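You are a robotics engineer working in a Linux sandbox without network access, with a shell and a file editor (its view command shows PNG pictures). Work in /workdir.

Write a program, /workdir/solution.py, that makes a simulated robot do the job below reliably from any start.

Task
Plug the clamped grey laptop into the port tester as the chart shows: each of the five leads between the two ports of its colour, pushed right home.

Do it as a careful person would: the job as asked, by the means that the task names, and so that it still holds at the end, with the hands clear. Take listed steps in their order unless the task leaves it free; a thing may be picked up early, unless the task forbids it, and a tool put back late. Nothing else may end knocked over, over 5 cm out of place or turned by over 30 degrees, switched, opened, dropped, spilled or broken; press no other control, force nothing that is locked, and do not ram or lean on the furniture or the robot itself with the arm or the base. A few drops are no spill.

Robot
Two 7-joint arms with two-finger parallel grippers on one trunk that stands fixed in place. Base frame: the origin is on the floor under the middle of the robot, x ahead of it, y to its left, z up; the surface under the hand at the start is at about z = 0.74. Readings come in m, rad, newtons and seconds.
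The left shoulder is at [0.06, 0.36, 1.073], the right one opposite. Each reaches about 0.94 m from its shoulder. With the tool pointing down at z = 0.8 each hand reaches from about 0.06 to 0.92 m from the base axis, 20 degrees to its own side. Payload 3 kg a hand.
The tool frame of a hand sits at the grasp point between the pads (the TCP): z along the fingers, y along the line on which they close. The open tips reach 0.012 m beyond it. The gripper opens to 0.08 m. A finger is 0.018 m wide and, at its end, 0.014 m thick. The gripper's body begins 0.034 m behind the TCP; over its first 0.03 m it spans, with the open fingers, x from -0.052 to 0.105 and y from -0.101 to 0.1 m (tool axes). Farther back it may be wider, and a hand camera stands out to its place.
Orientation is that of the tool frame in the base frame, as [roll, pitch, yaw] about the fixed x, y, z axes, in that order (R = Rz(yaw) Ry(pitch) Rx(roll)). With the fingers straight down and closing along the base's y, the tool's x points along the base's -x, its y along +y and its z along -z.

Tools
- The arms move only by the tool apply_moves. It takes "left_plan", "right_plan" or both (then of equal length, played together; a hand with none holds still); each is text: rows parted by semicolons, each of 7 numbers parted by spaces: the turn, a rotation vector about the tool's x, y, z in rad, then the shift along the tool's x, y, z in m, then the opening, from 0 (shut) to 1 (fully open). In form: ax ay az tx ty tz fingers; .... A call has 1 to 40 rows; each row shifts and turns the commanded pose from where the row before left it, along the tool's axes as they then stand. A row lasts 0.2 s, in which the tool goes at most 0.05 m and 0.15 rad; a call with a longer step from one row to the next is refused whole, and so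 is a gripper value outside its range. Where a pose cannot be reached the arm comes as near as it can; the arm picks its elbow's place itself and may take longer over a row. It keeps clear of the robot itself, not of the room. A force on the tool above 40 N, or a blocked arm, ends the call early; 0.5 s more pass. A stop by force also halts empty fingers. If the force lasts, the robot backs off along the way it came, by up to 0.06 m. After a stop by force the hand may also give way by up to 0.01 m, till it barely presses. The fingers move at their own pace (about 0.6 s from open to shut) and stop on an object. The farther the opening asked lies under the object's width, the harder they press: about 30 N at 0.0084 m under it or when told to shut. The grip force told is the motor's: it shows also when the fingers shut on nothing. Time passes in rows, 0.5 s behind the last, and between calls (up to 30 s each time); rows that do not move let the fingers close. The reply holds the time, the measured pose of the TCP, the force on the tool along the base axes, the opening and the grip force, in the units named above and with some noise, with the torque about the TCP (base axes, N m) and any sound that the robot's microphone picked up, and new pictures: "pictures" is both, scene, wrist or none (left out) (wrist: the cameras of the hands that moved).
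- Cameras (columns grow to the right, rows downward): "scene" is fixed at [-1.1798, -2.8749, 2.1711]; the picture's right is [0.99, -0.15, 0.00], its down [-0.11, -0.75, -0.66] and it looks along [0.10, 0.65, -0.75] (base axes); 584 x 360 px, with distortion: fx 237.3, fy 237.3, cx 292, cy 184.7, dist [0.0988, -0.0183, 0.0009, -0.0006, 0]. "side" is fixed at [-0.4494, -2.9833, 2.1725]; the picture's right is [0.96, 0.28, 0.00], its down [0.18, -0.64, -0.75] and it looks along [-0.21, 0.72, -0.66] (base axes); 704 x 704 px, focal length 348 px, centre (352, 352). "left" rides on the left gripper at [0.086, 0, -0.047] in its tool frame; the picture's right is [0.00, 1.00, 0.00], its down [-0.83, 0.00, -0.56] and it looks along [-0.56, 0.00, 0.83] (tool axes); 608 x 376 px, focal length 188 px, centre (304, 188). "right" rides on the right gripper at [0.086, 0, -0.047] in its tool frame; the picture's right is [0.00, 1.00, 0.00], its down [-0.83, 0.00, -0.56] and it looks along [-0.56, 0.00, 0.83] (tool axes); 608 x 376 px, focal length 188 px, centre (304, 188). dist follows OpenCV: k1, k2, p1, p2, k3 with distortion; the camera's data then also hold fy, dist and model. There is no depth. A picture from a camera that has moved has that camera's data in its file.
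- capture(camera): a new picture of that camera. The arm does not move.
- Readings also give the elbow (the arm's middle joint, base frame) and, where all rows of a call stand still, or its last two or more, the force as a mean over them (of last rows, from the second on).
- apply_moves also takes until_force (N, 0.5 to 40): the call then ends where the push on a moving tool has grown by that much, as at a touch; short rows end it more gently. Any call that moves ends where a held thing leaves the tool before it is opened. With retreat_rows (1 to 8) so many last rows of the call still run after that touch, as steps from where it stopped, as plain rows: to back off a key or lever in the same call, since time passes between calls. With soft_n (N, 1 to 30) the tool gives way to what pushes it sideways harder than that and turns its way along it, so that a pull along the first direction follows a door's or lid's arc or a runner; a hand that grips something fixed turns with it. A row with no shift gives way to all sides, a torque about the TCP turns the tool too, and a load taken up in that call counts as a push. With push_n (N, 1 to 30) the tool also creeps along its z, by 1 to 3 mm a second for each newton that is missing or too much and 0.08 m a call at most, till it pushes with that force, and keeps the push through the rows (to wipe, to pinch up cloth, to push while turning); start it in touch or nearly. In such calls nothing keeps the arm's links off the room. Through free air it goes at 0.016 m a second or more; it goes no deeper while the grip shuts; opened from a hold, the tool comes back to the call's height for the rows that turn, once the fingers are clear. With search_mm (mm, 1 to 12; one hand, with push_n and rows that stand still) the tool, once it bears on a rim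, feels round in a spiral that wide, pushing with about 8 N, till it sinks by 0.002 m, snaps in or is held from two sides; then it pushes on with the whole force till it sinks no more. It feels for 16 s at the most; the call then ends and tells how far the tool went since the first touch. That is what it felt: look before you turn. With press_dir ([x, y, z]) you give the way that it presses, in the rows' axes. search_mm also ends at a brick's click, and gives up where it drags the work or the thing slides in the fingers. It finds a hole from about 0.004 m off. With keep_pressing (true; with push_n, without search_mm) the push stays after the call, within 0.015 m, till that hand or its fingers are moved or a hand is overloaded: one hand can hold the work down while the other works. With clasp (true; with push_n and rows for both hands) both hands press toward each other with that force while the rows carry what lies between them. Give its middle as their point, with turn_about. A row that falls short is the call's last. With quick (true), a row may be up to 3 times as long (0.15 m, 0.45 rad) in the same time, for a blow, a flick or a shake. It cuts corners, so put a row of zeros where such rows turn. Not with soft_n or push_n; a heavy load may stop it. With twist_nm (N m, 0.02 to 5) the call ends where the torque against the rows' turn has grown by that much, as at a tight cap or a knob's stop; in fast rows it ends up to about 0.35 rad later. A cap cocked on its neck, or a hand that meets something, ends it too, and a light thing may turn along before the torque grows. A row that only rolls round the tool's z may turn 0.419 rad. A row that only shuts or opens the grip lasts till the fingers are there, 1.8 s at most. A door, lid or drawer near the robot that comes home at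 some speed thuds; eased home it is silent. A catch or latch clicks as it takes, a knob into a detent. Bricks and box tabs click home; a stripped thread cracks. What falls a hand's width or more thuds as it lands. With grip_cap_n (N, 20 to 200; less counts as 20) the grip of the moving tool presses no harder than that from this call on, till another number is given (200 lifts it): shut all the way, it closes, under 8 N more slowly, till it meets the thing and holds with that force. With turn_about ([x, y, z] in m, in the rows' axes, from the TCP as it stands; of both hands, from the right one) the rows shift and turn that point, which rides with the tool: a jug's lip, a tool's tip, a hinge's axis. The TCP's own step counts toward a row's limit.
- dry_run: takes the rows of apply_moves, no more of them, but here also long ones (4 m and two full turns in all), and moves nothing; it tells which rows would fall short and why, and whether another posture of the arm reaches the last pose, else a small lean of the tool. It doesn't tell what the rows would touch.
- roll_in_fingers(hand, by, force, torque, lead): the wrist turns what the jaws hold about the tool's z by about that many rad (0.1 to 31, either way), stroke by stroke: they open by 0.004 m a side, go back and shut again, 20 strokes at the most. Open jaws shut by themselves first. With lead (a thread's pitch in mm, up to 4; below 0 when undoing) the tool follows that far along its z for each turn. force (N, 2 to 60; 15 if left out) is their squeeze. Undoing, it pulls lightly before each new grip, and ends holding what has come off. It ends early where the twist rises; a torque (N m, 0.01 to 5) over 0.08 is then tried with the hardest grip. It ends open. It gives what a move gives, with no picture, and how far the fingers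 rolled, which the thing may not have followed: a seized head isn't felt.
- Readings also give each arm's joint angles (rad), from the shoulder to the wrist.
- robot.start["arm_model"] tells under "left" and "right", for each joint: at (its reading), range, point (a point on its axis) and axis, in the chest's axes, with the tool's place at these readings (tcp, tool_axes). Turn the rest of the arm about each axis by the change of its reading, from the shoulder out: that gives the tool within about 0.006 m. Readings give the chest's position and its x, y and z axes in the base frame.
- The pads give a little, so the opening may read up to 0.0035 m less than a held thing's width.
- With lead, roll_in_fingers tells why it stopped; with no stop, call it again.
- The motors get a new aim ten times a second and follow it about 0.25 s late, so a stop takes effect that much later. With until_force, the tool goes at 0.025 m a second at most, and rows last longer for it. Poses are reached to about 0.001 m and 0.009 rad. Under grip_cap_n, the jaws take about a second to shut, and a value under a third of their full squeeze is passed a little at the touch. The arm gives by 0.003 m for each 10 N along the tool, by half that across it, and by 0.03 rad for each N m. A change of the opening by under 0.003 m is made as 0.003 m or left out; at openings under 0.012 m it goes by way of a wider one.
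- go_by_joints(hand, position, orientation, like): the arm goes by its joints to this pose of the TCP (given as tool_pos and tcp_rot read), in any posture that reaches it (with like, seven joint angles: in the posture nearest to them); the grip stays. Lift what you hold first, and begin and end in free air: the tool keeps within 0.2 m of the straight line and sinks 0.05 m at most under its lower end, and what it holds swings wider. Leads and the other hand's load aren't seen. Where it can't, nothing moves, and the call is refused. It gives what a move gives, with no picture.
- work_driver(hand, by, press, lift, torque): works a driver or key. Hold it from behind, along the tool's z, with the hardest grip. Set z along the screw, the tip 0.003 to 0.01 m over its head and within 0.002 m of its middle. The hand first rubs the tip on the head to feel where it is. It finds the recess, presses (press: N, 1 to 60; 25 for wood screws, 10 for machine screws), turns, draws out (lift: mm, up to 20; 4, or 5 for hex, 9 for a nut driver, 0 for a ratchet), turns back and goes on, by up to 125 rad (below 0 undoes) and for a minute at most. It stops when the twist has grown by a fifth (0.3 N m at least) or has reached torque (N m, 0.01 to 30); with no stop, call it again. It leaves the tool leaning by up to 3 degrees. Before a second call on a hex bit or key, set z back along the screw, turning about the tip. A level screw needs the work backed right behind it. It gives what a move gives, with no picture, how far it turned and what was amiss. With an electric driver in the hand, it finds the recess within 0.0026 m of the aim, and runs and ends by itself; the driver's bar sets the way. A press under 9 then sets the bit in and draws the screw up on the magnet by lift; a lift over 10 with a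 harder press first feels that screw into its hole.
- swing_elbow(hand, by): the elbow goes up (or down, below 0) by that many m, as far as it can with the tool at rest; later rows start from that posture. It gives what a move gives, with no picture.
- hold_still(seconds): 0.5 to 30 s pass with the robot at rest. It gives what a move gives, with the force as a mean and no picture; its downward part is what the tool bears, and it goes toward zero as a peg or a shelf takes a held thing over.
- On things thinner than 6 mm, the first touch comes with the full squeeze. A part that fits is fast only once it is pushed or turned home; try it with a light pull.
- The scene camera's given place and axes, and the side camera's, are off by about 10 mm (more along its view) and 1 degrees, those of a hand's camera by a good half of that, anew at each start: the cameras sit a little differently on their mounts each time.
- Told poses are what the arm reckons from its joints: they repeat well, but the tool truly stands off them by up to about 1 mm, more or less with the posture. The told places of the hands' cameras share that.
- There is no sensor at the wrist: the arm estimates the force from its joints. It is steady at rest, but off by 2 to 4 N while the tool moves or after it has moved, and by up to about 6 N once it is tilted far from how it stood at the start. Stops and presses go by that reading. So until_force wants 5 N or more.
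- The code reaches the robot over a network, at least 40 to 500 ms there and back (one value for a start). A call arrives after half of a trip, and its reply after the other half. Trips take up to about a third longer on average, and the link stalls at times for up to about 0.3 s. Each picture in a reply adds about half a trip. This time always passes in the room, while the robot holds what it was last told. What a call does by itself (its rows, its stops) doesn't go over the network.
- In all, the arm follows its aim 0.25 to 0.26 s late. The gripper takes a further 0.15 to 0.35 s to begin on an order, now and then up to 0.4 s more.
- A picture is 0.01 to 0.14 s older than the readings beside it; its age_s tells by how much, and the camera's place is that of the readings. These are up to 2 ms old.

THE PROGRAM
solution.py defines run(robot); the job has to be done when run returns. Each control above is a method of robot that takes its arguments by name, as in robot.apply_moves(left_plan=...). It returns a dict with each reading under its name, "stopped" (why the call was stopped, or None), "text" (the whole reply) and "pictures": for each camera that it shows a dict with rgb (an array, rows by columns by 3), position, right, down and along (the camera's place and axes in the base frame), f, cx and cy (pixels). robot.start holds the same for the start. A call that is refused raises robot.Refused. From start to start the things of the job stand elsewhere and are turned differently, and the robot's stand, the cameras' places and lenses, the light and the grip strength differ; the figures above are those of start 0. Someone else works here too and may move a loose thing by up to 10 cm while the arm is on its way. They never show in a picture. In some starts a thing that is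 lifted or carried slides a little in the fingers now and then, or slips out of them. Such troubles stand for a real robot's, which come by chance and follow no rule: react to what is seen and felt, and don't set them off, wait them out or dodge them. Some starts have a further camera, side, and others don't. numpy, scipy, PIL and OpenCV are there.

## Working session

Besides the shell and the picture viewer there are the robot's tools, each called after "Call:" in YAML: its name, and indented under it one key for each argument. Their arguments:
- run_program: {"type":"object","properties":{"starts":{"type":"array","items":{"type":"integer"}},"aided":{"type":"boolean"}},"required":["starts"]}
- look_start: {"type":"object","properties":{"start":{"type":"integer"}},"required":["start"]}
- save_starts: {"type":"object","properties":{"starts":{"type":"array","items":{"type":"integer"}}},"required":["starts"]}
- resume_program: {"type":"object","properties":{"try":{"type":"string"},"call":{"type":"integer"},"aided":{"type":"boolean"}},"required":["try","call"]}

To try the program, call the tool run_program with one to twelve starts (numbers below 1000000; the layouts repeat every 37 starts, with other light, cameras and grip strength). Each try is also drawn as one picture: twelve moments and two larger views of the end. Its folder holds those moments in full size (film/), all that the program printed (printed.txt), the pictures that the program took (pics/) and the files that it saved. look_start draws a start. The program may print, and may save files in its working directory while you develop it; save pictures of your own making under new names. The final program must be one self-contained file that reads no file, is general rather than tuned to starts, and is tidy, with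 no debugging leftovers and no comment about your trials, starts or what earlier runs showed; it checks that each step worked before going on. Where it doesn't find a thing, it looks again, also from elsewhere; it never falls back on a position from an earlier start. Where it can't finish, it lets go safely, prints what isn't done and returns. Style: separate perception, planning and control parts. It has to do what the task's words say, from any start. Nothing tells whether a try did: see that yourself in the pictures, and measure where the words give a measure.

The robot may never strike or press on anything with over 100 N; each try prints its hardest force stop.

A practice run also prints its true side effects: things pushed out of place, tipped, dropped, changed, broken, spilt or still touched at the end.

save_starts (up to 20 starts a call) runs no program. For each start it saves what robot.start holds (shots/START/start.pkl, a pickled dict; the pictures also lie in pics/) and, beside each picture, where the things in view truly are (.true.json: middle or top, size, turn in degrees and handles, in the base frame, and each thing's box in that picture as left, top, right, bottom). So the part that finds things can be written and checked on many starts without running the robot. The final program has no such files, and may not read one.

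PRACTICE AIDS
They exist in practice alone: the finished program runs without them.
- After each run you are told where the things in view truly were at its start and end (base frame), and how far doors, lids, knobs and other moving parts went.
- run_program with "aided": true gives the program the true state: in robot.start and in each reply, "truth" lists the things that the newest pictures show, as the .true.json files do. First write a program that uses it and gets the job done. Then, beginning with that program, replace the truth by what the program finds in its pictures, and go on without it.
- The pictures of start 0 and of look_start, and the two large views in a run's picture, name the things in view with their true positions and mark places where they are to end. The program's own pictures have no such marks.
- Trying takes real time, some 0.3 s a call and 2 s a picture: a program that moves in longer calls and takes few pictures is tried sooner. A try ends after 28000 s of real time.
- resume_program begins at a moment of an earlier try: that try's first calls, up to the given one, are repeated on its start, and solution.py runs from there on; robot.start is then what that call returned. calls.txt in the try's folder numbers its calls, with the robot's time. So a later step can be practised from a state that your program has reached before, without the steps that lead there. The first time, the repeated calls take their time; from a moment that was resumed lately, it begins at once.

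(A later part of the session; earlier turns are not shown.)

View /workdir/view/a.png

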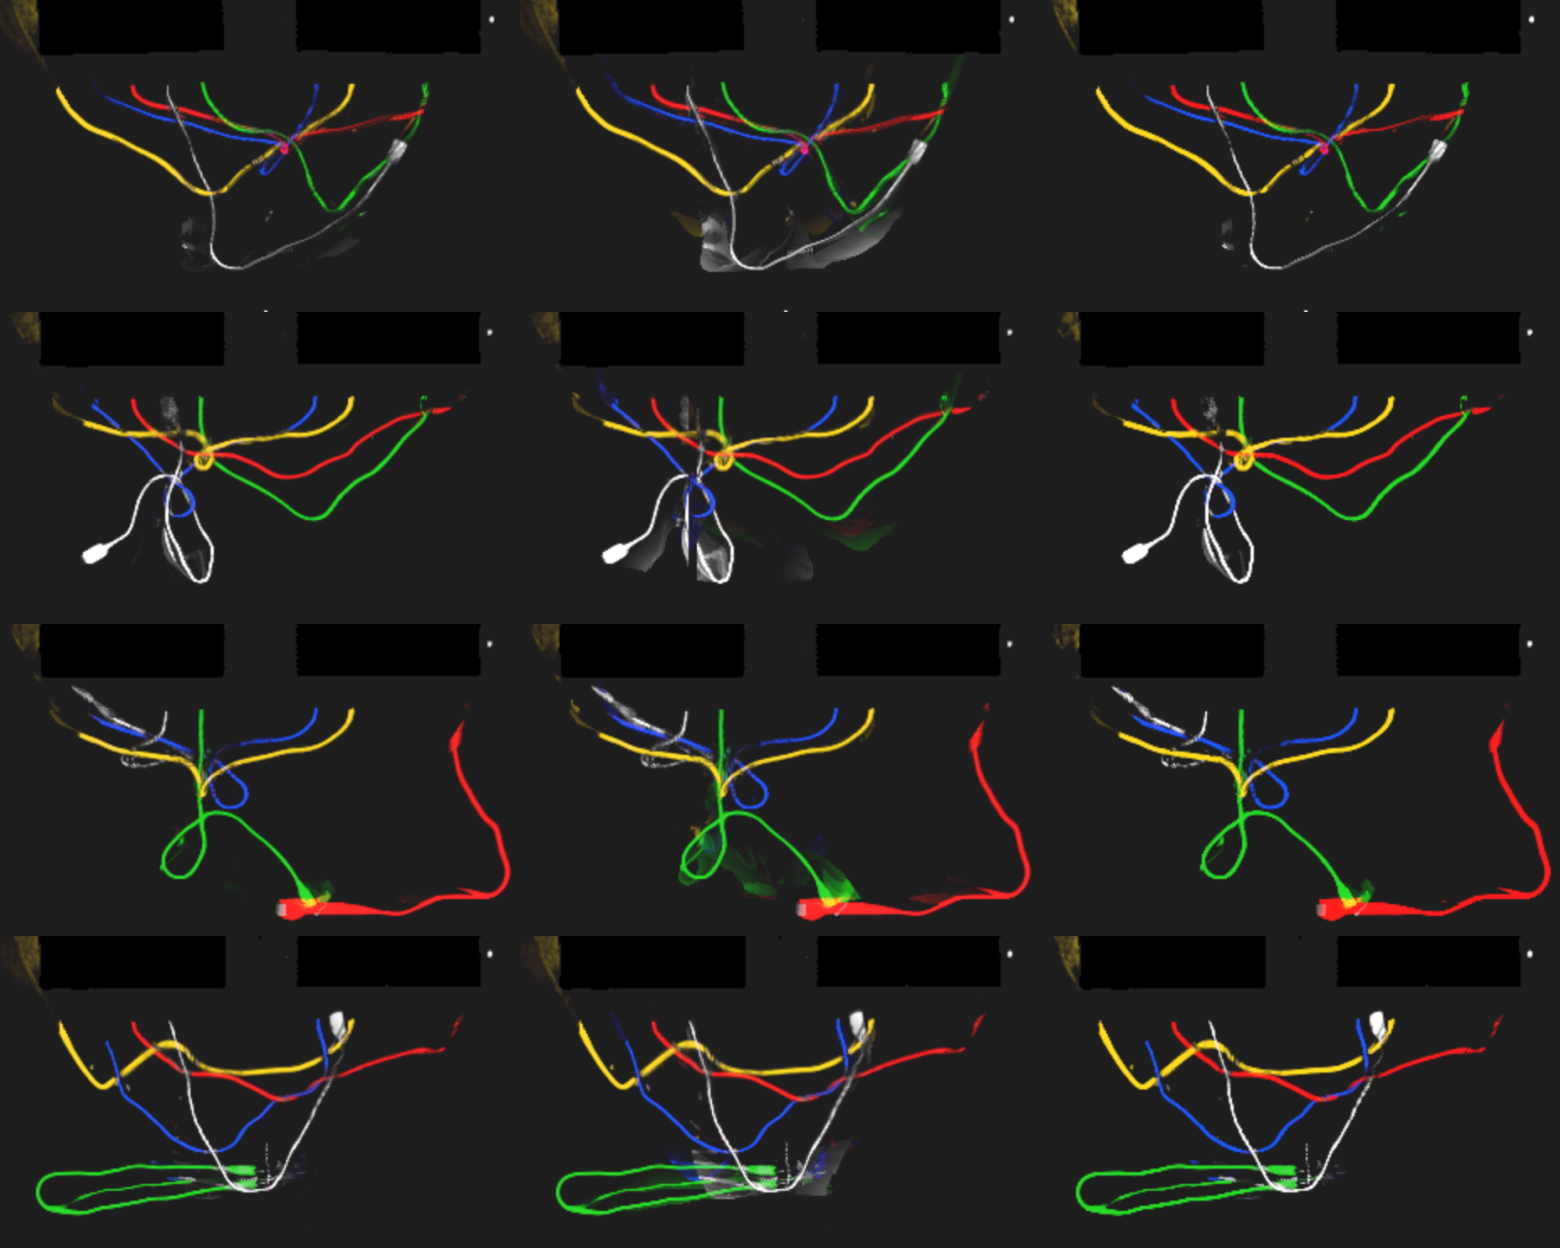

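```bash
cd /workdir; ls dev dev/src; wc -l dev/src/*; cat dev/build.sh; cat dev/src/10_head.py
```

```text
dev:
R
aim.py
ba0.py
base.py
brief.py
build.sh
cal0.pkl
colstat.py
crops.py
debug.py
ed.py
exp_collect.py
exp_elbow.py
exp_hook.py
exp_posture.py
exp_roll.py
exp_search.py
exp_shed.py
exp_turn.py
geom.py
hand_data.py
inhand.py
lib.py
mont.py
pushstat.py
runstat.py
shapes.pkl
sheet.py
solution_019.py
src
src_v1
src_v2
src_v3
src_v4
src_v4b
t_cal.py
t_cal2.py
t_find.py
t_first.py
t_fit.py
t_fit2.py
t_hand0.py
t_hand1.py
t_hand2.py
t_hand3.py
t_hand4.py
t_hand5.py
t_hang.py
t_hull.py
t_init.py
t_layer.py
t_order.py
t_plan.py
t_plan2.py
t_pre.py
t_recall.py
t_regrip.py
t_roll.py
t_seat.py
t_side.py
t_span.py
t_sv.py
tri.py
truthplot.py
unused_hand.py

dev/src:
10_head.py
20_view.py
30_table.py
40_plan.py
60_arm.py
65_port.py
70_job.py
  131 dev/src/10_head.py
  257 dev/src/20_view.py
  336 dev/src/30_table.py
  370 dev/src/40_plan.py
  132 dev/src/60_arm.py
  160 dev/src/65_port.py
  343 dev/src/70_job.py
 1729 total
#!/bin/bash
# usage: build.sh [extra files...]
cd /workdir; cat dev/src/*.py "$@" > solution.py; python3 -c "import ast;ast.parse(open('solution.py').read())"
"""Plug the laptop into the port tester: five leads, each between the two ports of its colour.

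The two rows of ports are found with the hand cameras, which are calibrated on them. Then, plug by
plug, the table is surveyed, a grasp is planned, and the plug is picked up and pushed home until it
snaps. Plugs that can't be taken as they lie are first moved to a better place.
"""
import itertools
from collections import Counter
from dataclasses import dataclass, field, replace

import cv2
import numpy as np
from scipy.optimize import least_squares, linear_sum_assignment, minimize
from scipy.spatial.transform import Rotation

# ----------------------------------------------------------------------------------------------
# Dimensions of the things and of the hand (m)
# ----------------------------------------------------------------------------------------------


@dataclass(frozen=True)
class Kind:
    """One sort of plug. Lengths run along its axis from the middle of the whole plug."""
    width: float
    height: float
    rear: float
    front: float
    tip: float
    hole: tuple
    round_nose: bool

    @property
    def on_side(self):
        return replace(self, width=self.height, height=self.width, hole=self.hole[::-1])

    def lies_flat(self, held_width):
        """Whether a plug that is so wide in the fingers is rolled the right way for its port."""
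        return self.round_nose or -(self.width - self.height) / 2 < held_width - self.width < 0.0013

    @property
    def grip_place(self):
        """Where along it to hold the plug, so that the fingers stay off the face when it is home."""
        return min(-0.0005, self.front - FINGER_WIDTH / 2 - 0.0045)


KINDS = {
    'yellow': Kind(0.012, 0.011, -0.013, 0.014, 0.023, (0.0065, 0.0065), True),
    'blue': Kind(0.015, 0.014, -0.0135, 0.0115, 0.023, (0.0125, 0.009), False),
    'red': Kind(0.021, 0.011, -0.013, 0.014, 0.0225, (0.015, 0.0055), False),
    'white': Kind(0.017, 0.010, -0.0125, 0.0145, 0.0225, (0.013, 0.0055), False),
    'green': Kind(0.010, 0.010, -0.015, 0.010, 0.0235, (0.0045, 0.0045), True),
}
COLOURS = tuple(KINDS)
SLEEVE_LENGTH = 0.010
CORD_RADIUS = 0.0021
CORD_LENGTH = 0.44

NOMINAL_TABLE_Z = 0.74
PORT_HEIGHT = 0.051
PORT_PITCH = 0.042
PLATE_SIZE = (0.031, 0.020)
DEVICE_HALF_WIDTH = 0.108
DEVICE_DEPTH = 0.12
DEVICE_TOP = 0.028
TABLE_DEPTH = 0.31
TABLE_MARGIN = 0.30
CORD_STEP = 0.005
PHANTOM_QUALITY = 0.45
PLUG_QUALITY = 0.62
CERTAIN_QUALITY = 0.88

SIDES = ('left', 'right')
OTHER = {'left': 'right', 'right': 'left'}
SHOULDERS = {'left': np.array([0.06, 0.36, 1.073]), 'right': np.array([0.06, -0.36, 1.073])}
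FULL_OPENING = 0.08
FINGER_TIP = 0.012
FINGER_WIDTH = 0.018
FINGER_THICKNESS = 0.0145
GRIP_GIVE = 0.0008
UP = np.array([0.0, 0.0, 1.0])
FINGERS_DOWN = np.diag([-1.0, 1.0, -1.0])


def heading_vector(yaw):
    return np.array([np.cos(yaw), np.sin(yaw), 0.0])


def wrap(angle):
    return (angle + np.pi) % (2 * np.pi) - np.pi


def frame(yaw, pitch=0.0, roll=0.0):
    """Axes of a thing that points along yaw, nose up by pitch."""
    return Rotation.from_euler('ZYX', [yaw, -pitch, roll]).as_matrix()


def box_corners(low, high):
    return np.array(list(itertools.product(*zip(low, high))))


@dataclass(frozen=True)
class Pose:
    """A hand with its fingers down and its camera looking along yaw.

    The tips are swung ahead by tilt, and then to the left by roll.
    """
    position: np.ndarray
    yaw: float = 0.0
    tilt: float = 0.0
    roll: float = 0.0

    @staticmethod
    def from_axes(position, axes):
        yaw, roll, dip = Rotation.from_matrix(axes @ FINGERS_DOWN).as_euler('ZXY')
        return Pose(position, yaw, -dip, roll)

    @property
    def angles(self):
        return np.array([self.yaw, self.tilt, self.roll])

    @property
    def axes(self):
        return frame(self.yaw, 0.0, self.roll) @ frame(0.0, self.tilt) @ FINGERS_DOWN

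    def shifted(self, offset):
        return replace(self, position=self.position + offset)

    def at_height(self, z):
        return self.shifted(UP * (z - self.position[2]))
```

```bash
cd /workdir; cat dev/src/30_table.py
```

```text
@dataclass(eq=False)
class Plug:
    """A plug as it is seen, with the points of its cord from the sleeve on."""
    colour: str
    shape: Kind
    position: np.ndarray
    heading: float = 0.0
    pitch: float = 0.0
    quality: float = 0.0
    cord: np.ndarray = None
    hidden: bool = False

    @property
    def axes(self):
        return frame(self.heading, self.pitch)

    def point(self, along):
        return self.position + self.axes[:, 0] * along

    def changed(self, change):
        """The plug after a change of its place, heading and pitch."""
        return replace(self, position=self.position + change[:3], heading=wrap(self.heading + change[3]),
                       pitch=self.pitch + change[4])

    def resting_height(self):
        """How high its middle is when it touches the table."""
        kind = self.shape
        underside = np.array([(kind.rear, kind.height / 2), (kind.front, kind.height / 2), (kind.tip, kind.hole[1] / 2)])
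        return np.max(underside @ (-np.sin(self.pitch), np.cos(self.pitch)))

    def overlaps(self, other):
        """Whether two sightings are of the same plug."""
        along, across, _ = abs((self.position - other.position) @ other.axes)
        return along < 0.022 and across < 0.7 * max(self.shape.width, other.shape.width)


def plug_silhouette(colour, kind, slant, along, across, blur):
    """How a plug covers the plane through its axis, for rays that rise from that plane along slant."""
    half, sleeve_end = kind.width / 2, kind.rear - SLEEVE_LENGTH
    nose = ([(kind.front, kind.hole[0] / 2), (kind.tip, kind.hole[0] / 2)], kind.hole[1] / 2,
            0.4 if colour == 'white' else 0.0)
    parts = [([(sleeve_end - 0.02, CORD_RADIUS), (sleeve_end, CORD_RADIUS)], 0.001, 1.0),
             ([(sleeve_end, 0.0025), (kind.rear, 0.0035)], 0.0015, 1.0),
             ([(kind.rear, 0.6 * half), (kind.rear + 0.005, half), (kind.front, half)], 0.42 * kind.height, 1.0)]
    parts.insert(len(parts) if slant[0] > 0 else 0, nose)
    zoom = 3
    step = (along[1] - along[0]) / zoom
    canvas = np.zeros((len(along) * zoom, len(across) * zoom), np.float32)
    for outline, half_height, value in parts:
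        corners = np.array([(x + level * slant[0], side * y + level * slant[1]) for x, y in outline
                            for side in (-1, 1) for level in (-half_height, half_height)])
        cells = (corners - (along[0], across[0])) / step + (zoom - 1) / 2
        cv2.fillConvexPoly(canvas, cv2.convexHull(np.int32(np.round(cells[:, ::-1]))), value)
    canvas = cv2.resize(canvas, (len(across), len(along)), interpolation=cv2.INTER_AREA)
    return cv2.GaussianBlur(canvas, (0, 0), blur / (step * zoom))


def best_of(plugs):
    return max(plugs, key=lambda plug: plug.quality)


class PlugFitter:
    """Fits the shapes of plugs to a set of views, leaving out what lies in or behind the solids."""

    STEP = 0.001
    EXCUSE = 0.7

    def __init__(self, views, solids, middle):
        self.views, self.level = views, middle[2]
        self.clear = [view.unobstructed(solids) * view.looks_before(middle + (0.08, 0, 0)) for view in views]
        self.known = {colour: [clear * (1 - view.cover_by_others(colour)) for view, clear in zip(views, self.clear)]
                      for colour in COLOURS}

    def weights(self, position):
        """How much each view counts for a plug at this place."""
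        around = position + level_grid(*[np.linspace(-0.018, 0.018, 7)] * 2, 0.0)
        weights = np.array([view.sample(clear, around).mean() ** 8 * (0.001 / view.pixel_size(position)) ** 3
                            for view, clear in zip(self.views, self.clear)])
        return np.where(weights > 0.1 * weights.max(), weights, 0)

    def templates(self, plug, along, across, weights):
        """For each view that counts: its number, and the look of the plug in it."""
        for index in np.flatnonzero(weights):
            view = self.views[index]
            ray = (view.pose()[0] - plug.position) @ plug.axes
            if ray[2] > 0.2 * np.linalg.norm(ray):
                yield index, plug_silhouette(plug.colour, plug.shape, ray[:2] / ray[2], along, across,
                                             0.8 * view.pixel_size(plug.position))

    def match(self, guess, weights, leeway):
        """The plug as it is turned, shifted by up to leeway to where it fits best."""
        kind, step, reach = guess.shape, self.STEP, round(leeway / self.STEP)
        along = np.arange(kind.rear - SLEEVE_LENGTH - 0.008, kind.tip + 0.008, step)
        half = round((kind.width / 2 + 0.009) / step)
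        patch = guess.position + level_grid(along[0] + np.arange(-reach, len(along) + reach) * step,
                                            np.arange(-half - reach, half + reach + 1) * step, 0.0) @ guess.axes.T
        fit = np.zeros((2 * reach + 1,) * 2)
        for index, template in self.templates(guess, along, np.arange(-half, half + 1) * step, weights):
            view = self.views[index]
            seen = view.sample(view.cover(guess.colour), patch) * view.sample(self.clear[index], patch)
            hidden = 1 - view.sample(self.known[guess.colour][index], patch)
            misfit = (cv2.matchTemplate(seen, template, cv2.TM_SQDIFF)
                      - self.EXCUSE * cv2.matchTemplate(hidden * (1 - seen) ** 2, template ** 2, cv2.TM_CCORR))
            fit += weights[index] / weights.sum() * (1 - misfit / np.sum(template ** 2))
        row, column = np.unravel_index(fit.argmax(), fit.shape)
        return replace(guess, position=guess.position + guess.axes @ (row - reach, column - reach, 0) * step,
                       quality=float(fit.max()))

    def refine(self, plug, freedom=(1, 1, 1, 1, 1)):
        """The plug with its place, heading and pitch fitted by least squares, as far as they are free."""
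        kind, weights = plug.shape, self.weights(plug.position)
        along = np.arange(kind.rear - SLEEVE_LENGTH - 0.008, kind.front + 0.003, self.STEP)
        across = np.linspace(-1, 1, 2 * round(kind.width / 2 / self.STEP) + 15) * (kind.width / 2 + 0.007)
        patch = level_grid(along, across, 0.0)
        steps = np.diag([0.0004, 0.0004, 0.0004, 0.016, 0.016])[np.flatnonzero(freedom)]

        def misfit(trial):
            points = trial.position + patch @ trial.axes.T
            errors = [scale * (self.views[index].sample(self.views[index].cover(plug.colour), points) - template)
                      for index, template, scale in looks]
            gap = trial.position[2] - self.level - trial.resting_height()
            return np.concatenate([*map(np.ravel, errors), [np.clip(gap, -0.01, 0.003) * 1500]])

        for _ in range(6):
            looks = [(index, template, np.sqrt(weights[index]) * self.views[index].sample(
                self.known[plug.colour][index], plug.position + patch @ plug.axes.T))
                for index, template in self.templates(plug, along, across, weights)]
            errors = misfit(plug)
            slopes = np.array([misfit(plug.changed(step)) - misfit(plug.changed(-step)) for step in steps]) / 2
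            trusted = slopes / np.r_[np.hypot(1, errors[:-1] / 0.3), 1]
            change = np.linalg.solve(trusted @ slopes.T + 0.01 * np.eye(len(steps)), -trusted @ errors)
            plug = plug.changed(np.clip(1.3 * change, -5, 5) @ steps)
        return replace(plug, quality=self.match(plug, weights, 0.001).quality)

    def rested(self, plug, gap=0.0):
        """The plug moved along the line of sight until it is so far above the table."""
        sight = self.views[self.weights(plug.position).argmax()].pose()[0] - plug.position
        rise = self.level + plug.resting_height() + gap - plug.position[2]
        return replace(plug, position=plug.position + rise * sight / sight[2])

    def settled(self, plug):
        """The plug taken to be level, and to touch the table, where it nearly does."""
        plug = replace(plug, pitch=plug.pitch if abs(plug.pitch) > 0.09 else 0.0)
        return self.rested(plug) if plug.position[2] < self.level + plug.resting_height() + 0.002 else plug

    def fit_near(self, colour, place):
        """The best fit near a place, lying flat or else on its side."""
        kind, weights, fits = KINDS[colour], self.weights(place), []
        nearest = weights * (weights >= min(np.sort(weights)[-3:]))
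        for shape in (kind, kind.on_side) if kind.width > 1.5 * kind.height else (kind,):
            heights = {self.level + shape.height / 2} | ({place[2]} if place[2] > self.level + 0.01 else set())
            rough = best_of(self.match(Plug(colour, shape, np.r_[place[:2], z], heading), nearest, 0.009)
                            for heading in np.radians(range(-180, 180, 15)) for z in heights)
            guesses = [self.rested(replace(rough, pitch=pitch), gap)
                       for pitch in (0.0, 0.3, -0.3, -0.6) for gap in (0.0, 0.005)]
            rough = best_of(self.match(guess, weights, 0.005) for guess in [rough, *guesses])
            fits.append(best_of([rough, self.refine(rough)]))
            if fits[-1].quality > CERTAIN_QUALITY:
                break
        return self.settled(best_of(fits))


class Survey:
    """Maps of the leads as seen from straight above, and of their heights, made from a set of views."""

    STEP = 0.002
    HEIGHTS = np.arange(0.0025, 0.086, 0.003)

    def __init__(self, views, devices):
        self.views = views
        self.face, _, self.level = middle_of(devices)
        self.fitter = PlugFitter(views, solids_of(devices), middle_of(devices))
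        sides = [device.centre[1] for device in devices]
        self.corner = np.array([self.face - TABLE_DEPTH, min(sides) - TABLE_MARGIN])
        self.grid = level_grid(np.arange(self.corner[0], self.face + 0.06, self.STEP),
                               np.arange(self.corner[1], max(sides) + TABLE_MARGIN, self.STEP), self.level)
        self.seen = sum(view.sample(clear, self.grid) for view, clear in zip(views, self.fitter.clear)) > 0
        self.maps, self.heights = self.sweep()
        seams = np.median(cv2.dilate(self.maps['white'], np.ones((1, 5))), axis=0) > 0.15
        self.maps['white'][:, seams] = 0

    def sweep(self):
        """For each colour and place, how well the views agree on that colour at some height, and that height."""
        images = [np.dstack([*map(view.cover, COLOURS), view.unobstructed(), clear])
                  for view, clear in zip(self.views, self.fitter.clear)]
        best = np.zeros((*self.seen.shape, len(COLOURS)), np.float32)
        heights, before_faces = np.zeros_like(best), self.grid[..., 0] < self.face
        for height in self.HEIGHTS:
            points, total, inverse, shown, clear = self.grid + UP * height, 0, 1e-9, 0, 0
            for view, image in zip(self.views, images):
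                values = view.sample(image, points)
                cover, free = values[..., :-2], values[..., -1] > 0.9
                shows = np.where(before_faces, values[..., -2] > 0.9, free)
                others = np.clip(cover.sum(-1, keepdims=True) - cover, 0, 1)
                weight = np.float32(shows * (0.001 / view.pixel_size(points)) ** 2)[..., None] * (1 - 0.8 * others)
                total, inverse = total + weight, inverse + weight / (np.maximum(cover, 0.15 * others) + 0.05)
                shown, clear = shown + shows, clear + free
            trusted = clear >= 1 if height == self.HEIGHTS[0] else (clear >= 2) & (shown >= 3)
            agreement = (total / inverse - 0.05) * trusted[..., None] * np.float32(1 - 2 * height)
            heights = np.where(agreement > best, height, heights)
            best = np.maximum(best, agreement)
        best = np.clip(best * 1.2, 0, 1)
        return (dict(zip(COLOURS, np.ascontiguousarray(np.moveaxis(layers, -1, 0), np.float32)))
                for layers in (best, heights))

    def cells(self, points):
        """Row and column of the maps under each point."""
        cells = np.round((points[..., :2] - self.corner) / self.STEP).astype(int)
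        return tuple(np.moveaxis(np.clip(cells, 0, np.array(self.seen.shape) - 1), -1, 0))

    def covers(self, point):
        return bool(np.all((self.corner < point[:2]) & (point[:2] < self.grid[-1, -1, :2])))

    def blurred(self, image, radius):
        return cv2.GaussianBlur(image, (0, 0), radius / self.STEP)

    def height_near(self, colour, radius):
        """A smooth map of the heights at which a colour is seen."""
        weight = self.maps[colour] ** 4
        return self.blurred(weight * self.heights[colour], radius) / (self.blurred(weight, radius) + 1e-9)

    def find_plugs(self, colour, count, phantoms):
        """Up to so many loose plugs of a colour, each with its cord."""
        thickness, heights = self.blurred(self.maps[colour], 0.004), self.height_near(colour, 0.004)
        plugs = []
        for _ in range(count + 6):
            _, peak, _, (column, row) = cv2.minMaxLoc(thickness)
            if peak < 0.3 or sum(plug.quality > CERTAIN_QUALITY for plug in plugs) == count:
                break
            cv2.circle(thickness, (column, row), round(0.016 / self.STEP), 0, -1)
            found = self.fitter.fit_near(colour, self.grid[row, column] + UP * heights[row, column])
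            found.quality -= 0.1 * sum(found.overlaps(phantom) for phantom in phantoms if phantom.colour == colour)
            if found.quality > max([PLUG_QUALITY] + [plug.quality for plug in plugs if found.overlaps(plug)]):
                plugs = [plug for plug in plugs if not found.overlaps(plug)] + [found]
        plugs = sorted(plugs, key=lambda plug: -plug.quality)[:count]
        for plug in plugs:
            plug.cord = self.trace_cord(colour, plug.point(plug.shape.rear - SLEEVE_LENGTH), plug.heading + np.pi)
        return plugs

    def trace_cord(self, colour, start, direction, length=0.26):
        """Follow a cord from a point for as long as it can be seen."""
        ridge = self.blurred(self.maps[colour], 0.0015)
        points = [start]
        turns = np.radians(np.arange(-40, 41, 4))
        ahead = np.arange(0.003, 0.015, 0.001)
        while len(points) * CORD_STEP < length:
            rays = np.array([heading_vector(direction + turn) for turn in turns])
            scores = ridge[self.cells(points[-1] + rays[:, None] * ahead[:, None])].mean(1) - 0.15 * turns ** 2
            if scores.max() < 0.2 or not self.covers(points[-1]):
                break
            direction += turns[scores.argmax()]
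            points.append(points[-1] + heading_vector(direction) * CORD_STEP)
        points = np.array(points)
        points[:, 2] = self.level + self.height_near(colour, 0.005)[self.cells(points)]
        return points

    def find_hidden_plugs(self, colour, anchors):
        """Guesses at plugs that can't be made out: one at each end of a cord that isn't at a seated plug."""
        ridge, kind = self.blurred(self.maps[colour], 0.0015), KINDS[colour]
        directions = np.radians(np.arange(0, 180, 10))
        lines = np.array([np.outer(np.arange(-0.01, 0.0101, 0.002), heading_vector(way)) for way in directions])
        plugs = []
        for _ in range(6):
            _, peak, _, (column, row) = cv2.minMaxLoc(ridge)
            if peak < 0.4:
                break
            seed = self.grid[row, column]
            direction = directions[ridge[self.cells(seed + lines)].mean(1).argmax()]
            forth, back = (self.trace_cord(colour, seed, direction + turn, CORD_LENGTH) for turn in (0, np.pi))
            piece = np.r_[back[:0:-1], forth]
            self.paint(ridge, piece, 0.025, 0)
            for cord in (piece, piece[::-1]) if len(piece) > 14 else ():
                if all(np.linalg.norm((cord[0] - anchor)[:2]) > 0.07 for anchor in anchors):
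                    heading = np.arctan2(*(cord[0] - cord[6])[1::-1])
                    plugs.append(Plug(colour, kind, cord[2], heading, cord=cord[6:], hidden=True))
        return plugs

    def lies_across(self, upper, lower):
        """Whether one lead hangs over another, or hides a bit of it while it goes on at both sides."""
        cover, below = self.maps[upper], self.maps[lower]
        rise = self.height_near(upper, 0.004) - self.height_near(lower, 0.004)
        if np.sum((np.minimum(cover, below) > 0.5) & (rise > 0.005)) > 1:
            return True
        near = (self.blurred(below, 0.005) > 0.08) & (cover > below + 0.3) & (rise > -0.004)
        rays = np.array([np.outer(np.arange(0.006, 0.0141, 0.002), heading_vector(way))
                         for way in np.radians(np.arange(0, 180, 10))])
        sides = [below[self.cells(self.grid[near][:, None, None] + sign * rays)].mean(-1) for sign in (1, -1)]
        return bool(np.any(np.minimum(*sides) * (cover - below)[near][:, None] > 0.4))

    def crossings(self, cover, start, ends):
        """About how many of the cords in a map lie across the straight ways from one point to others."""
        ways = self.cells(np.linspace(start, ends, 120))
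        lengths = np.linalg.norm((ends - start)[:, :2], axis=1)
        return self.blurred(cover, 0.002)[ways].mean(0) * lengths / (2 * CORD_RADIUS)

    def paint(self, image, line, width, value):
        cells = np.int32(np.c_[self.cells(np.array(line))[::-1]])
        cv2.polylines(image, [cells], False, value, round(width / self.STEP))

    def paint_plug(self, image, plug, margin, value):
        kind = plug.shape
        corners = box_corners((kind.rear - margin, -kind.width / 2 - margin, 0),
                              (kind.tip + margin, kind.width / 2 + margin, 0)) @ plug.axes.T + plug.position
        cells = 8 * (corners[:, 1::-1] - self.corner[::-1]) / self.STEP
        cv2.fillConvexPoly(image, cv2.convexHull(np.int32(cells)), value, shift=3)

    def clutter(self, plugs, taken, stretch, floor=0.0):
        """A map of what is in the way above a height, apart from one plug and a stretch of its cord.

        Cords that hang in the air count for more, since they catch on the fingers, and plugs most of all.
        """
        maps = {colour: cover * (self.heights[colour] > floor) * (1 + 0.7 * ramp(self.heights[colour], 0.012, 0.024))
                for colour, cover in self.maps.items()}
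        self.paint(maps[taken.colour], stretch, 0.012, 0)
        for plug in {*plugs, taken}:
            self.paint_plug(maps[plug.colour], plug, 0.006, 0)
            self.paint(maps['white'], [plug.point(plug.shape.front), plug.point(plug.shape.tip)], 0.018, 0)
        clutter = np.max(list(maps.values()), axis=0)
        for plug in plugs:
            if plug.position[2] + plug.shape.height > self.level + floor:
                self.paint_plug(clutter, plug, -0.001, 2.5)
        return clutter


def seating_gaps(view, device):
    """From a view along the face: the plugs that show in their ports, and how far each stands out from the rest."""
    fitter, gaps = PlugFitter([view], [], middle_of([device]) + (1, 0, 0)), {}
    for colour, kind in KINDS.items():
        home = Plug(colour, kind, device.port(colour) - device.axes[:, 0] * kind.front, device.yaw)
        top = home.position + level_grid(np.arange(-0.01, 0.001, 0.002), (-0.002, 0.0, 0.002), kind.height / 2)
        if view.sample(view.cover(colour), top).mean() > 0.4:
            seen = fitter.refine(fitter.match(home, fitter.weights(home.position), 0.004), freedom=(1, 1, 0, 1, 0))
            gaps[colour] = (home.position - seen.position) @ device.axes[:, 0]
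    usual = np.percentile([0.0, *gaps.values()], 40)
    note('gaps', device, gaps, usual)
    return {colour: gap - usual for colour, gap in gaps.items()}
```

```bash
cd /workdir; cat dev/src/40_plan.py
```

```text
# ----------------------------------------------------------------------------------------------
# Planning
# ----------------------------------------------------------------------------------------------

SAG = 0.0012
TWIST_RANGES = {'left': (-150, 108), 'right': (-108, 195)}
PORT_TILTS = (-0.1, 0.5)
LOOP_COST = 2.5
HOOK_COST = 2.0
DRAG_COST = 2.0
BURYING_COST = 3.0
LEAVING_COST = 9.0
FAIR_COST = 5.5


def outline(xs, ys, z):
    """Points along the sides of a rectangle in the tool's axes."""
    along_x, along_y = (np.linspace(low, high, int((high - low) / 0.012) + 2) for low, high in (xs, ys))
    return np.array([(x, y, z) for x in along_x for y in ys] + [(x, y, z) for x in xs for y in along_y])


HAND_POINTS = np.concatenate([
    outline((-0.022, 0.022), (-0.103, 0.103), -0.034),
    box_corners((-0.030, -0.103, -0.075), (0.030, 0.103, -0.075))[::2],
    box_corners((-0.052, -0.016, -0.085), (-0.030, 0.016, -0.040)),
    outline((0.060, 0.115), (-0.025, 0.025), -0.043)])


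def finger_corners(opening):
    """The corners of the two fingers in the tool's axes."""
    corners = np.array([(side * FINGER_WIDTH / 2, opening / 2 + out, z) for side in (-1, 1) for out, z in
                        ((0, FINGER_TIP), (FINGER_THICKNESS, FINGER_TIP), (0, -0.034), (0.028, -0.034))])
    return corners, corners * (1, -1, 1)


def grasp_height(level, tilt, z=0.0):
    """The height of the TCP for taking a thing at z: the tips go well past it, or else down to the table."""
    return max(level, z - 0.008) + FINGER_TIP * np.cos(tilt) + FINGER_WIDTH / 2 * np.sin(tilt)


def hand_points(openings):
    """Points on the outside of the hand, one set for each opening."""
    shut = np.concatenate([HAND_POINTS, *finger_corners(0.0)])
    spread = np.concatenate([HAND_POINTS, *finger_corners(1.0)]) - shut
    return shut + openings[:, None, None] * spread


def clearance(points, devices):
    """For sets of points of a hand that comes down from above, the least room to a fixed thing."""
    room = np.min([points[..., 1] - min(device.centre[1] for device in devices),
                   max(device.centre[1] for device in devices) - points[..., 1]], axis=0) + TABLE_MARGIN
    for device in devices:
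        x, y, z = np.moveaxis((points - device.centre) @ device.axes, -1, 0)
        room = np.minimum(room, DEVICE_DEPTH - 0.01 - x)
        for low, high in device.boxes(overhang=0.015):
            room = np.minimum(room, np.max([low[0] - x, low[1] - y, y - high[1], z - high[2]], axis=0))
    return room.min(-1)


def reach_cost(side, positions, yaw, tilt):
    """0 where an arm takes these poses with ease, rising to infinity at the end of its range."""
    wrist = positions - 0.21 * Pose(np.zeros(3), yaw, tilt).axes[:, 2] - SHOULDERS[side]
    distance = np.hypot(wrist[..., 0], wrist[..., 1])
    stretch = np.hypot(distance - 0.088, wrist[..., 2])
    twist = yaw - np.arctan2(wrist[..., 1], wrist[..., 0])
    least, most = np.radians(TWIST_RANGES[side])
    possible = (stretch < 0.695) & (distance > 0.2) & (least < twist) & (twist < most) & (abs(yaw) < 3.0)
    return np.where(possible, np.maximum(stretch - 0.65, 0) * 20, np.inf)


@dataclass
class Grasp:
    """Where a hand comes down on a plug or its cord, and how far it is open then."""
    side: str
    pose: Pose
    opening: float
    width: float
    to_plug: np.ndarray
    backwards: bool
    cost: float


def levelled_grasp(grasp, pitch):
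    """The hold on a pitched plug with the hand tilted to level it, and the pitch that is left."""
    turn = np.clip(grasp.pose.tilt - pitch, *PORT_TILTS) - grasp.pose.tilt
    pose = replace(grasp.pose, tilt=grasp.pose.tilt + turn)
    return replace(grasp, pose=pose, to_plug=frame(0.0, turn) @ grasp.to_plug), pitch + turn


def squared_grasp(grasp, colour):
    """The same hand's hold on a plug that is taken anew in the air, straight and well into the pads."""
    depth = 0.004
    ahead = depth * np.tan(grasp.pose.tilt) - KINDS[colour].grip_place
    return replace(grasp, to_plug=np.array([ahead, 0.0, -depth]), width=KINDS[colour].width)


def port_pose(grasp, device, colour, gap):
    """The hand's pose with the plug's nose this far before its port."""
    middle = device.port(colour) + device.axes @ (-gap - KINDS[colour].tip, 0.0, SAG)
    return Pose(middle - device.axes @ grasp.to_plug, device.yaw, grasp.pose.tilt)


def serving_side(device, colour):
    """The arm that is nearer to a port."""
    return min(SIDES, key=lambda side: np.linalg.norm(device.port(colour) - SHOULDERS[side]))


def anchor_of(colour, device):
    """Where the cord leaves a seated plug."""
    return device.port(colour) - device.axes[:, 0] * 0.037


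def tightness(colour, devices):
    """1 for a lead with ample slack between its ports, and up to 2 for one that is nearly taut there."""
    left, right = (anchor_of(colour, device) for device in devices)
    return np.interp(np.linalg.norm(left - right) / CORD_LENGTH, (0.6, 0.9), (1.0, 2.0))


def depth_in_bow(points, colour, devices):
    """How far points lie inside the V that a lead forms once both plugs are seated (below 0 outside)."""
    left, right = (anchor_of(colour, device) for device in devices)
    spread = np.arcsin(min(1.0, np.linalg.norm(left - right) / CORD_LENGTH))
    x, y, _ = np.moveaxis(points - (left + right) / 2, -1, 0)
    x = x + np.cos(spread) * CORD_LENGTH / 2
    return np.minimum(x, x * np.sin(spread) - abs(y) * np.cos(spread))


def destinations(plugs, devices):
    """For each loose plug of one lead, the devices that it may go to, and what each choice costs.

    It is best to pair them so that the lead won't cross itself and its other plug isn't dragged along.
    """
    colour = plugs[0].colour
    free = [device for device in devices if colour not in device.seated]
    if len(free) == 1:
        return {plug: [(free[0], 0.0)] for plug in plugs}
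    if len(plugs) == 1 or plugs[0].hidden:
        return {plug: [(device, abs(device.centre[1] - plug.position[1])) for device in free] for plug in plugs}
    left = np.cross(UP, sum(heading_vector(plug.heading) for plug in plugs) + (0.3, 0, 0))
    plugs = sorted(plugs, key=lambda plug: -plug.position @ left)

    def cost(rank, place):
        distance = np.linalg.norm(plugs[1 - rank].position - anchor_of(colour, free[place]))
        return LOOP_COST * (rank != place) + 6 * max(0.0, distance - 0.3)

    return {plugs[rank]: [(free[place], cost(rank, place)) for place in range(2)] for rank in range(2)}


@dataclass
class Step:
    """Take a plug and 'insert' it, 'park' it elsewhere, or 'drag' it there by its cord."""
    action: str
    plug: Plug
    device: Device
    grasp: Grasp
    parking: Pose
    cost: float


class Handling:
    """The ways to take one plug, and to lay it down where it is easier to take.

    A plug that is carried across a lead which lies on its cord hooks that lead and drags it along.
    """

    def __init__(self, plug, targets, upper_leads, plugs, survey, devices):
        self.plug, self.survey, self.devices = plug, survey, devices
        self.others = [other for other in plugs if not other.overlaps(plug) or other.colour != plug.colour]
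        self.anchors = [anchor_of(plug.colour, device) for device in devices if plug.colour in device.seated]
        leads = np.minimum(survey.clutter(self.others, plug, plug.cord), 1.0)
        self.unfit = 25 * survey.blurred(cv2.blur(leads + ~survey.seen, (30, 28)), 0.005)
        self.unfit += 99.0 * ~self.on_table(survey.grid)
        for colour in set.intersection(*(device.seated for device in devices)):
            self.unfit += ramp(depth_in_bow(survey.grid, colour, devices), -0.04, -0.01)
        spots = survey.grid[::5, ::5].reshape(-1, 3)
        self.spots = spots[self.on_table(spots)]
        self.uppers = sum((weight * survey.maps[colour] for colour, weight in upper_leads.items()), 0 * leads)
        self.barriers = 0.7 * leads + 2 * HOOK_COST * self.uppers
        ports = np.array([anchor_of(plug.colour, device) for device, _ in targets])
        hooks = np.minimum(survey.crossings(self.uppers, plug.position, ports), 1.0)
        self.targets = [(device, cost, HOOK_COST * tightness(plug.colour, devices) * hook)
                        for (device, cost), hook in zip(targets, hooks)]

    def on_table(self, points):
        x, y, _ = np.moveaxis(points - np.mean([device.centre for device in self.devices], axis=0), -1, 0)
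        return (0.03 - TABLE_DEPTH < x) & (x < -0.04) & (abs(y) < TABLE_MARGIN + 0.03)

    def overreach(self, positions, pose):
        """How far hands at these positions, turned like the pose, come too near the faces and their plugs."""
        ahead = (HAND_POINTS @ pose.axes.T)[:, 0].max()
        limit = np.full(len(positions), self.survey.face - 0.01)
        for device in self.devices:
            for colour in device.seated:
                limit[abs(positions[:, 1] - device.port(colour)[1]) < 0.125] = self.survey.face - 0.055
        return np.maximum(positions[:, 0] + ahead - limit, 0.0)

    def grasps_at(self, point, heading, width, slips, clutter):
        """The best ways, for each hand, direction and tilt, to pinch a thing that lies along heading.

        The fingers may come down askew or off-centre: they turn and centre the thing as they shut,
        unless it is so wide that they catch it by its corners.
        """
        on_cord = width <= 2 * CORD_RADIUS
        most_skew = np.radians(60 if on_cord else np.interp(width, (0.015, 0.021), (45, 22)))
        slip, aside, play = (values.ravel() for values in
                             np.meshgrid(slips, np.arange(-0.030, 0.031, 0.006), (0.003, 0.0055)))
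        patch = level_grid(np.linspace(-0.01, 0.01, 11), np.linspace(-0.058, 0.058, 59), 0.0).reshape(-1, 3)
        best = {}
        for skew, backwards, tilt in itertools.product(np.linspace(-most_skew, most_skew, 11),
                                                       (False, True), (0.0, 0.15, 0.3)):
            yaw = wrap(heading + skew + np.pi * backwards)
            level_axes, axes = frame(yaw), Pose(point, yaw, tilt).axes
            opening = FINGER_WIDTH * np.tan(abs(skew)) + width / np.cos(skew) + 2 * (abs(aside) + play)
            rise = grasp_height(self.survey.level, tilt, point[2]) - point[2]
            middles = point + np.outer(slip, heading_vector(heading)) + np.outer(aside, level_axes[:, 1])
            positions = middles + level_axes @ (-rise * np.tan(tilt), 0, rise)
            room = clearance(positions[:, None] + hand_points(opening) @ axes.T, self.devices)
            swept = abs(patch[:, 1]) < opening[:, None] / 2 + FINGER_THICKNESS + 0.002
            litter = (clutter[self.survey.cells(middles[:, None] + patch @ level_axes.T)] * swept).sum(1) / 8
            cost = (litter * (1 + on_cord) + (skew / 0.75) ** 2 + abs(aside) * 20 + abs(slip - slips[0]) * 150
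                    + tilt + np.maximum(0.012 - room, 0) * 70 + (play.max() - play) * 100)
            cost[(room < 0.003) | (opening > FULL_OPENING)] = np.inf
            for side in SIDES:
                total = cost + reach_cost(side, positions, yaw, tilt)
                i, key = total.argmin(), (side, backwards, tilt)
                if total[i] < (best[key].cost if key in best else np.inf):
                    to_plug = np.array([rise * np.tan(tilt) + (slip[i] if backwards else -slip[i]), 0, -rise])
                    best[key] = Grasp(side, Pose(positions[i], yaw, tilt), opening[i], width, to_plug,
                                      backwards, float(total[i]))
        return list(best.values())

    def parking_pose(self, device, grasp, lag, ways):
        """Where to lay the plug down, held lag behind its middle, and what that costs.

        A cord that is pushed, or turned far, arches up and stands its plug on end.
        """
        plug, cells, held = self.plug, self.survey.cells, self.spots
        way = held - grasp.pose.position
        base = 5 * np.linalg.norm(way, axis=1) + 0.5 * abs(held[:, 1] - device.centre[1]) + ways
        base += self.unfit[cells(held)] / 2 if lag else 6 * np.maximum(-way @ heading_vector(plug.heading), 0)
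        for anchor in self.anchors:
            base[np.linalg.norm(held - anchor, axis=1) > CORD_LENGTH - lag - 0.06] = np.inf
        trail = np.arctan2(*(plug.position - held).T[1::-1])
        best = None, np.inf
        for turn in np.radians(np.arange(-200, 201, 20)):
            pose = Pose(UP * grasp_height(0.0, grasp.pose.tilt), grasp.pose.yaw + turn, grasp.pose.tilt)
            heading = wrap(pose.yaw + np.pi * grasp.backwards)
            spots = held + heading_vector(heading) * lag
            cost = (base + self.unfit[cells(spots)] * (0.5 if lag else 1.0) + abs(turn) + 0.4 * heading ** 2
                    + 15 * lag * abs(wrap(heading - trail)) + 100 * self.overreach(spots, Pose(None, heading))
                    + reach_cost(grasp.side, held + pose.position, pose.yaw, pose.tilt)
                    + 2 * reach_cost(serving_side(device, plug.colour), spots, heading, 0.0))
            cost[self.overreach(held + pose.position, pose) > 0] = np.inf
            cost[np.linalg.norm(spots - plug.position, axis=1) + 0.03 * abs(turn) < 0.04] = np.inf
            if cost.min() < best[1]:
                best = pose.shifted(held[cost.argmin()]), float(cost.min())
        return best

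    def floor(self, point):
        """The height above the table under which things stay below the fingers that take a point."""
        return point[2] - self.survey.level - 0.012

    def steps_by_body(self):
        """The steps that begin with a grasp on the plug itself."""
        plug, survey = self.plug, self.survey
        slips = plug.shape.grip_place + np.array([0.0, -0.003, 0.002])
        clutter = survey.clutter(self.others, plug, [plug.position, *plug.cord[:5]], self.floor(plug.position))
        ways = survey.crossings(self.barriers, plug.position, self.spots)
        for grasp in self.grasps_at(plug.position, plug.heading, plug.shape.width, slips, clutter):
            for device, choice, hook in self.targets:
                parking, cost = self.parking_pose(device, grasp, 0.0, ways)
                yield Step('park', plug, device, grasp, parking, choice + hook + grasp.cost + 1.2 + 0.3 * cost)
                if not grasp.backwards:
                    held, pitch = levelled_grasp(grasp, plug.pitch)
                    pose = port_pose(held, device, plug.colour, -0.015)
                    cost = float(reach_cost(grasp.side, pose.position, pose.yaw, pose.tilt)) + 3 * abs(pitch)
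                    yield Step('insert', plug, device, grasp, parking, choice + hook + grasp.cost + cost)

    def steps_by_cord(self, index):
        """The steps that begin with a grasp on one point of the plug's cord.

        From beyond the leads that lie across it, the plug is drawn out from under them.
        """
        plug, survey, point = self.plug, self.survey, self.plug.cord[index]
        device, choice, hook = min(self.targets, key=lambda target: target[1])
        lag = SLEEVE_LENGTH - plug.shape.rear + index * CORD_STEP
        run = plug.cord[index - 2] - plug.cord[index + 2]
        under = self.uppers[survey.cells(np.r_[[plug.position], plug.cord])] > 0.2
        choice += hook * (under[index:].any() or not under.any())
        hanging = sum(max(0.0, 0.14 - np.linalg.norm(point - anchor)) for anchor in self.anchors)
        clutter = survey.clutter([plug, *self.others], plug, plug.cord[max(0, index - 6):index + 7], self.floor(point))
        ways = survey.crossings(self.barriers, point, self.spots)
        for grasp in self.grasps_at(point, np.arctan2(run[1], run[0]), 2 * CORD_RADIUS, (0.0,), clutter):
            parking, cost = self.parking_pose(device, grasp, lag, ways)
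            yield Step('drag', plug, device, grasp, parking,
                       choice + grasp.cost + DRAG_COST + 8 * lag + 40 * hanging + 0.3 * cost)


class Planner:
    """Chooses the next step, so that the leads are seated in an order that spoils the fewest others."""

    def __init__(self, survey, leads, unseen, devices, history):
        self.survey, self.leads, self.unseen, self.devices, self.history = survey, leads, unseen, devices, history
        self.uppers = {lower: {upper: 1.0 if upper in leads else 0.3 for upper in COLOURS
                               if upper != lower and survey.lies_across(upper, lower)} for lower in leads}

    def doubt(self, step):
        """What speaks against a step because its plug is hard to make out or its like has been tried before."""
        cost = max(0.0, 0.9 - step.plug.quality) * 3
        for earlier, failed in self.history:
            if (earlier.plug.colour, earlier.action) == (step.plug.colour, step.action):
                cost += 0.25
                if np.linalg.norm(earlier.grasp.pose.position - step.grasp.pose.position) < 0.025:
                    alike = abs(wrap(earlier.grasp.pose.yaw - step.grasp.pose.yaw)) < 0.3
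                    cost += (1.0 if failed else 0.5) * (1 + alike)
        return cost

    def best_step(self, plugs):
        """The cheapest step with one of these plugs of a lead, in a list that is empty if there is none."""
        def cheapest(steps):
            steps = [replace(step, cost=step.cost + self.doubt(step)) for step in steps if np.isfinite(step.cost)]
            return sorted(best + steps, key=lambda step: step.cost)[:1]

        best = []
        if not plugs:
            return best
        known = sum(self.leads.values(), [])
        options = [Handling(plug, targets, self.uppers[plug.colour], known, self.survey, self.devices)
                   for plug, targets in destinations(plugs, self.devices).items()]
        for handling in options:
            if not handling.plug.hidden:
                best = cheapest(handling.steps_by_body())
        for index, handling in itertools.product(range(3, 40, 3), options):
            floor = DRAG_COST + 8 * index * CORD_STEP + 0.8
            if index < len(handling.plug.cord) - 3 and not (best and best[0].cost < floor):
                best = cheapest(handling.steps_by_cord(index))
        return best

    def harm(self, first, later):
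        """What it costs to seat one lead before another: it comes to lie on its plugs, or pulls at it."""
        buried = 1.5 * self.unseen[later]
        for plug in self.leads[later]:
            depth = depth_in_bow(plug.position, first, self.devices)
            buried += (np.interp(depth, (-0.045, -0.015, 0.015, 0.045), (0, 1, 1, 0.6))
                       * np.interp(self.survey.face - plug.position[0], (0.01, 0.05, 0.15), (4.0, 2.2, 1.0)))
        return BURYING_COST * tightness(later, self.devices) * buried + HOOK_COST * (later in self.uppers[first])

    def regrets(self):
        """For each lead, how much more harm is done in all if it is next. One that is begun comes first."""
        harms = {pair: self.harm(*pair) for pair in itertools.permutations(self.leads, 2)}
        totals = {order: sum(harms[pair] for pair in itertools.combinations(order, 2))
                  for order in itertools.permutations(self.leads)}
        regrets = {colour: min(total for order, total in totals.items() if order[0] == colour) - min(totals.values())
                   for colour in self.leads}
        begun = [colour for colour in self.leads if any(colour in device.seated for device in self.devices)]
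        return {colour: 0.0 if colour in begun else regret + LEAVING_COST * bool(begun)
                for colour, regret in regrets.items()}

    def choose(self, guessing):
        """The next step, or None. With guessing, cords are also taken whose plugs can't be seen."""
        steps = []
        for colour, regret in sorted(self.regrets().items(), key=lambda item: item[1]):
            if any(step.cost < regret for step in steps):
                break
            own = self.best_step(self.leads[colour])
            if guessing and (not own or self.unseen[colour] and own[0].cost > FAIR_COST):
                anchors = [anchor_of(colour, device) for device in self.devices if colour in device.seated]
                own += self.best_step(self.survey.find_hidden_plugs(colour, anchors))
            steps += [replace(step, cost=step.cost + regret) for step in own]
        return min(steps, key=lambda step: step.cost, default=None)
```

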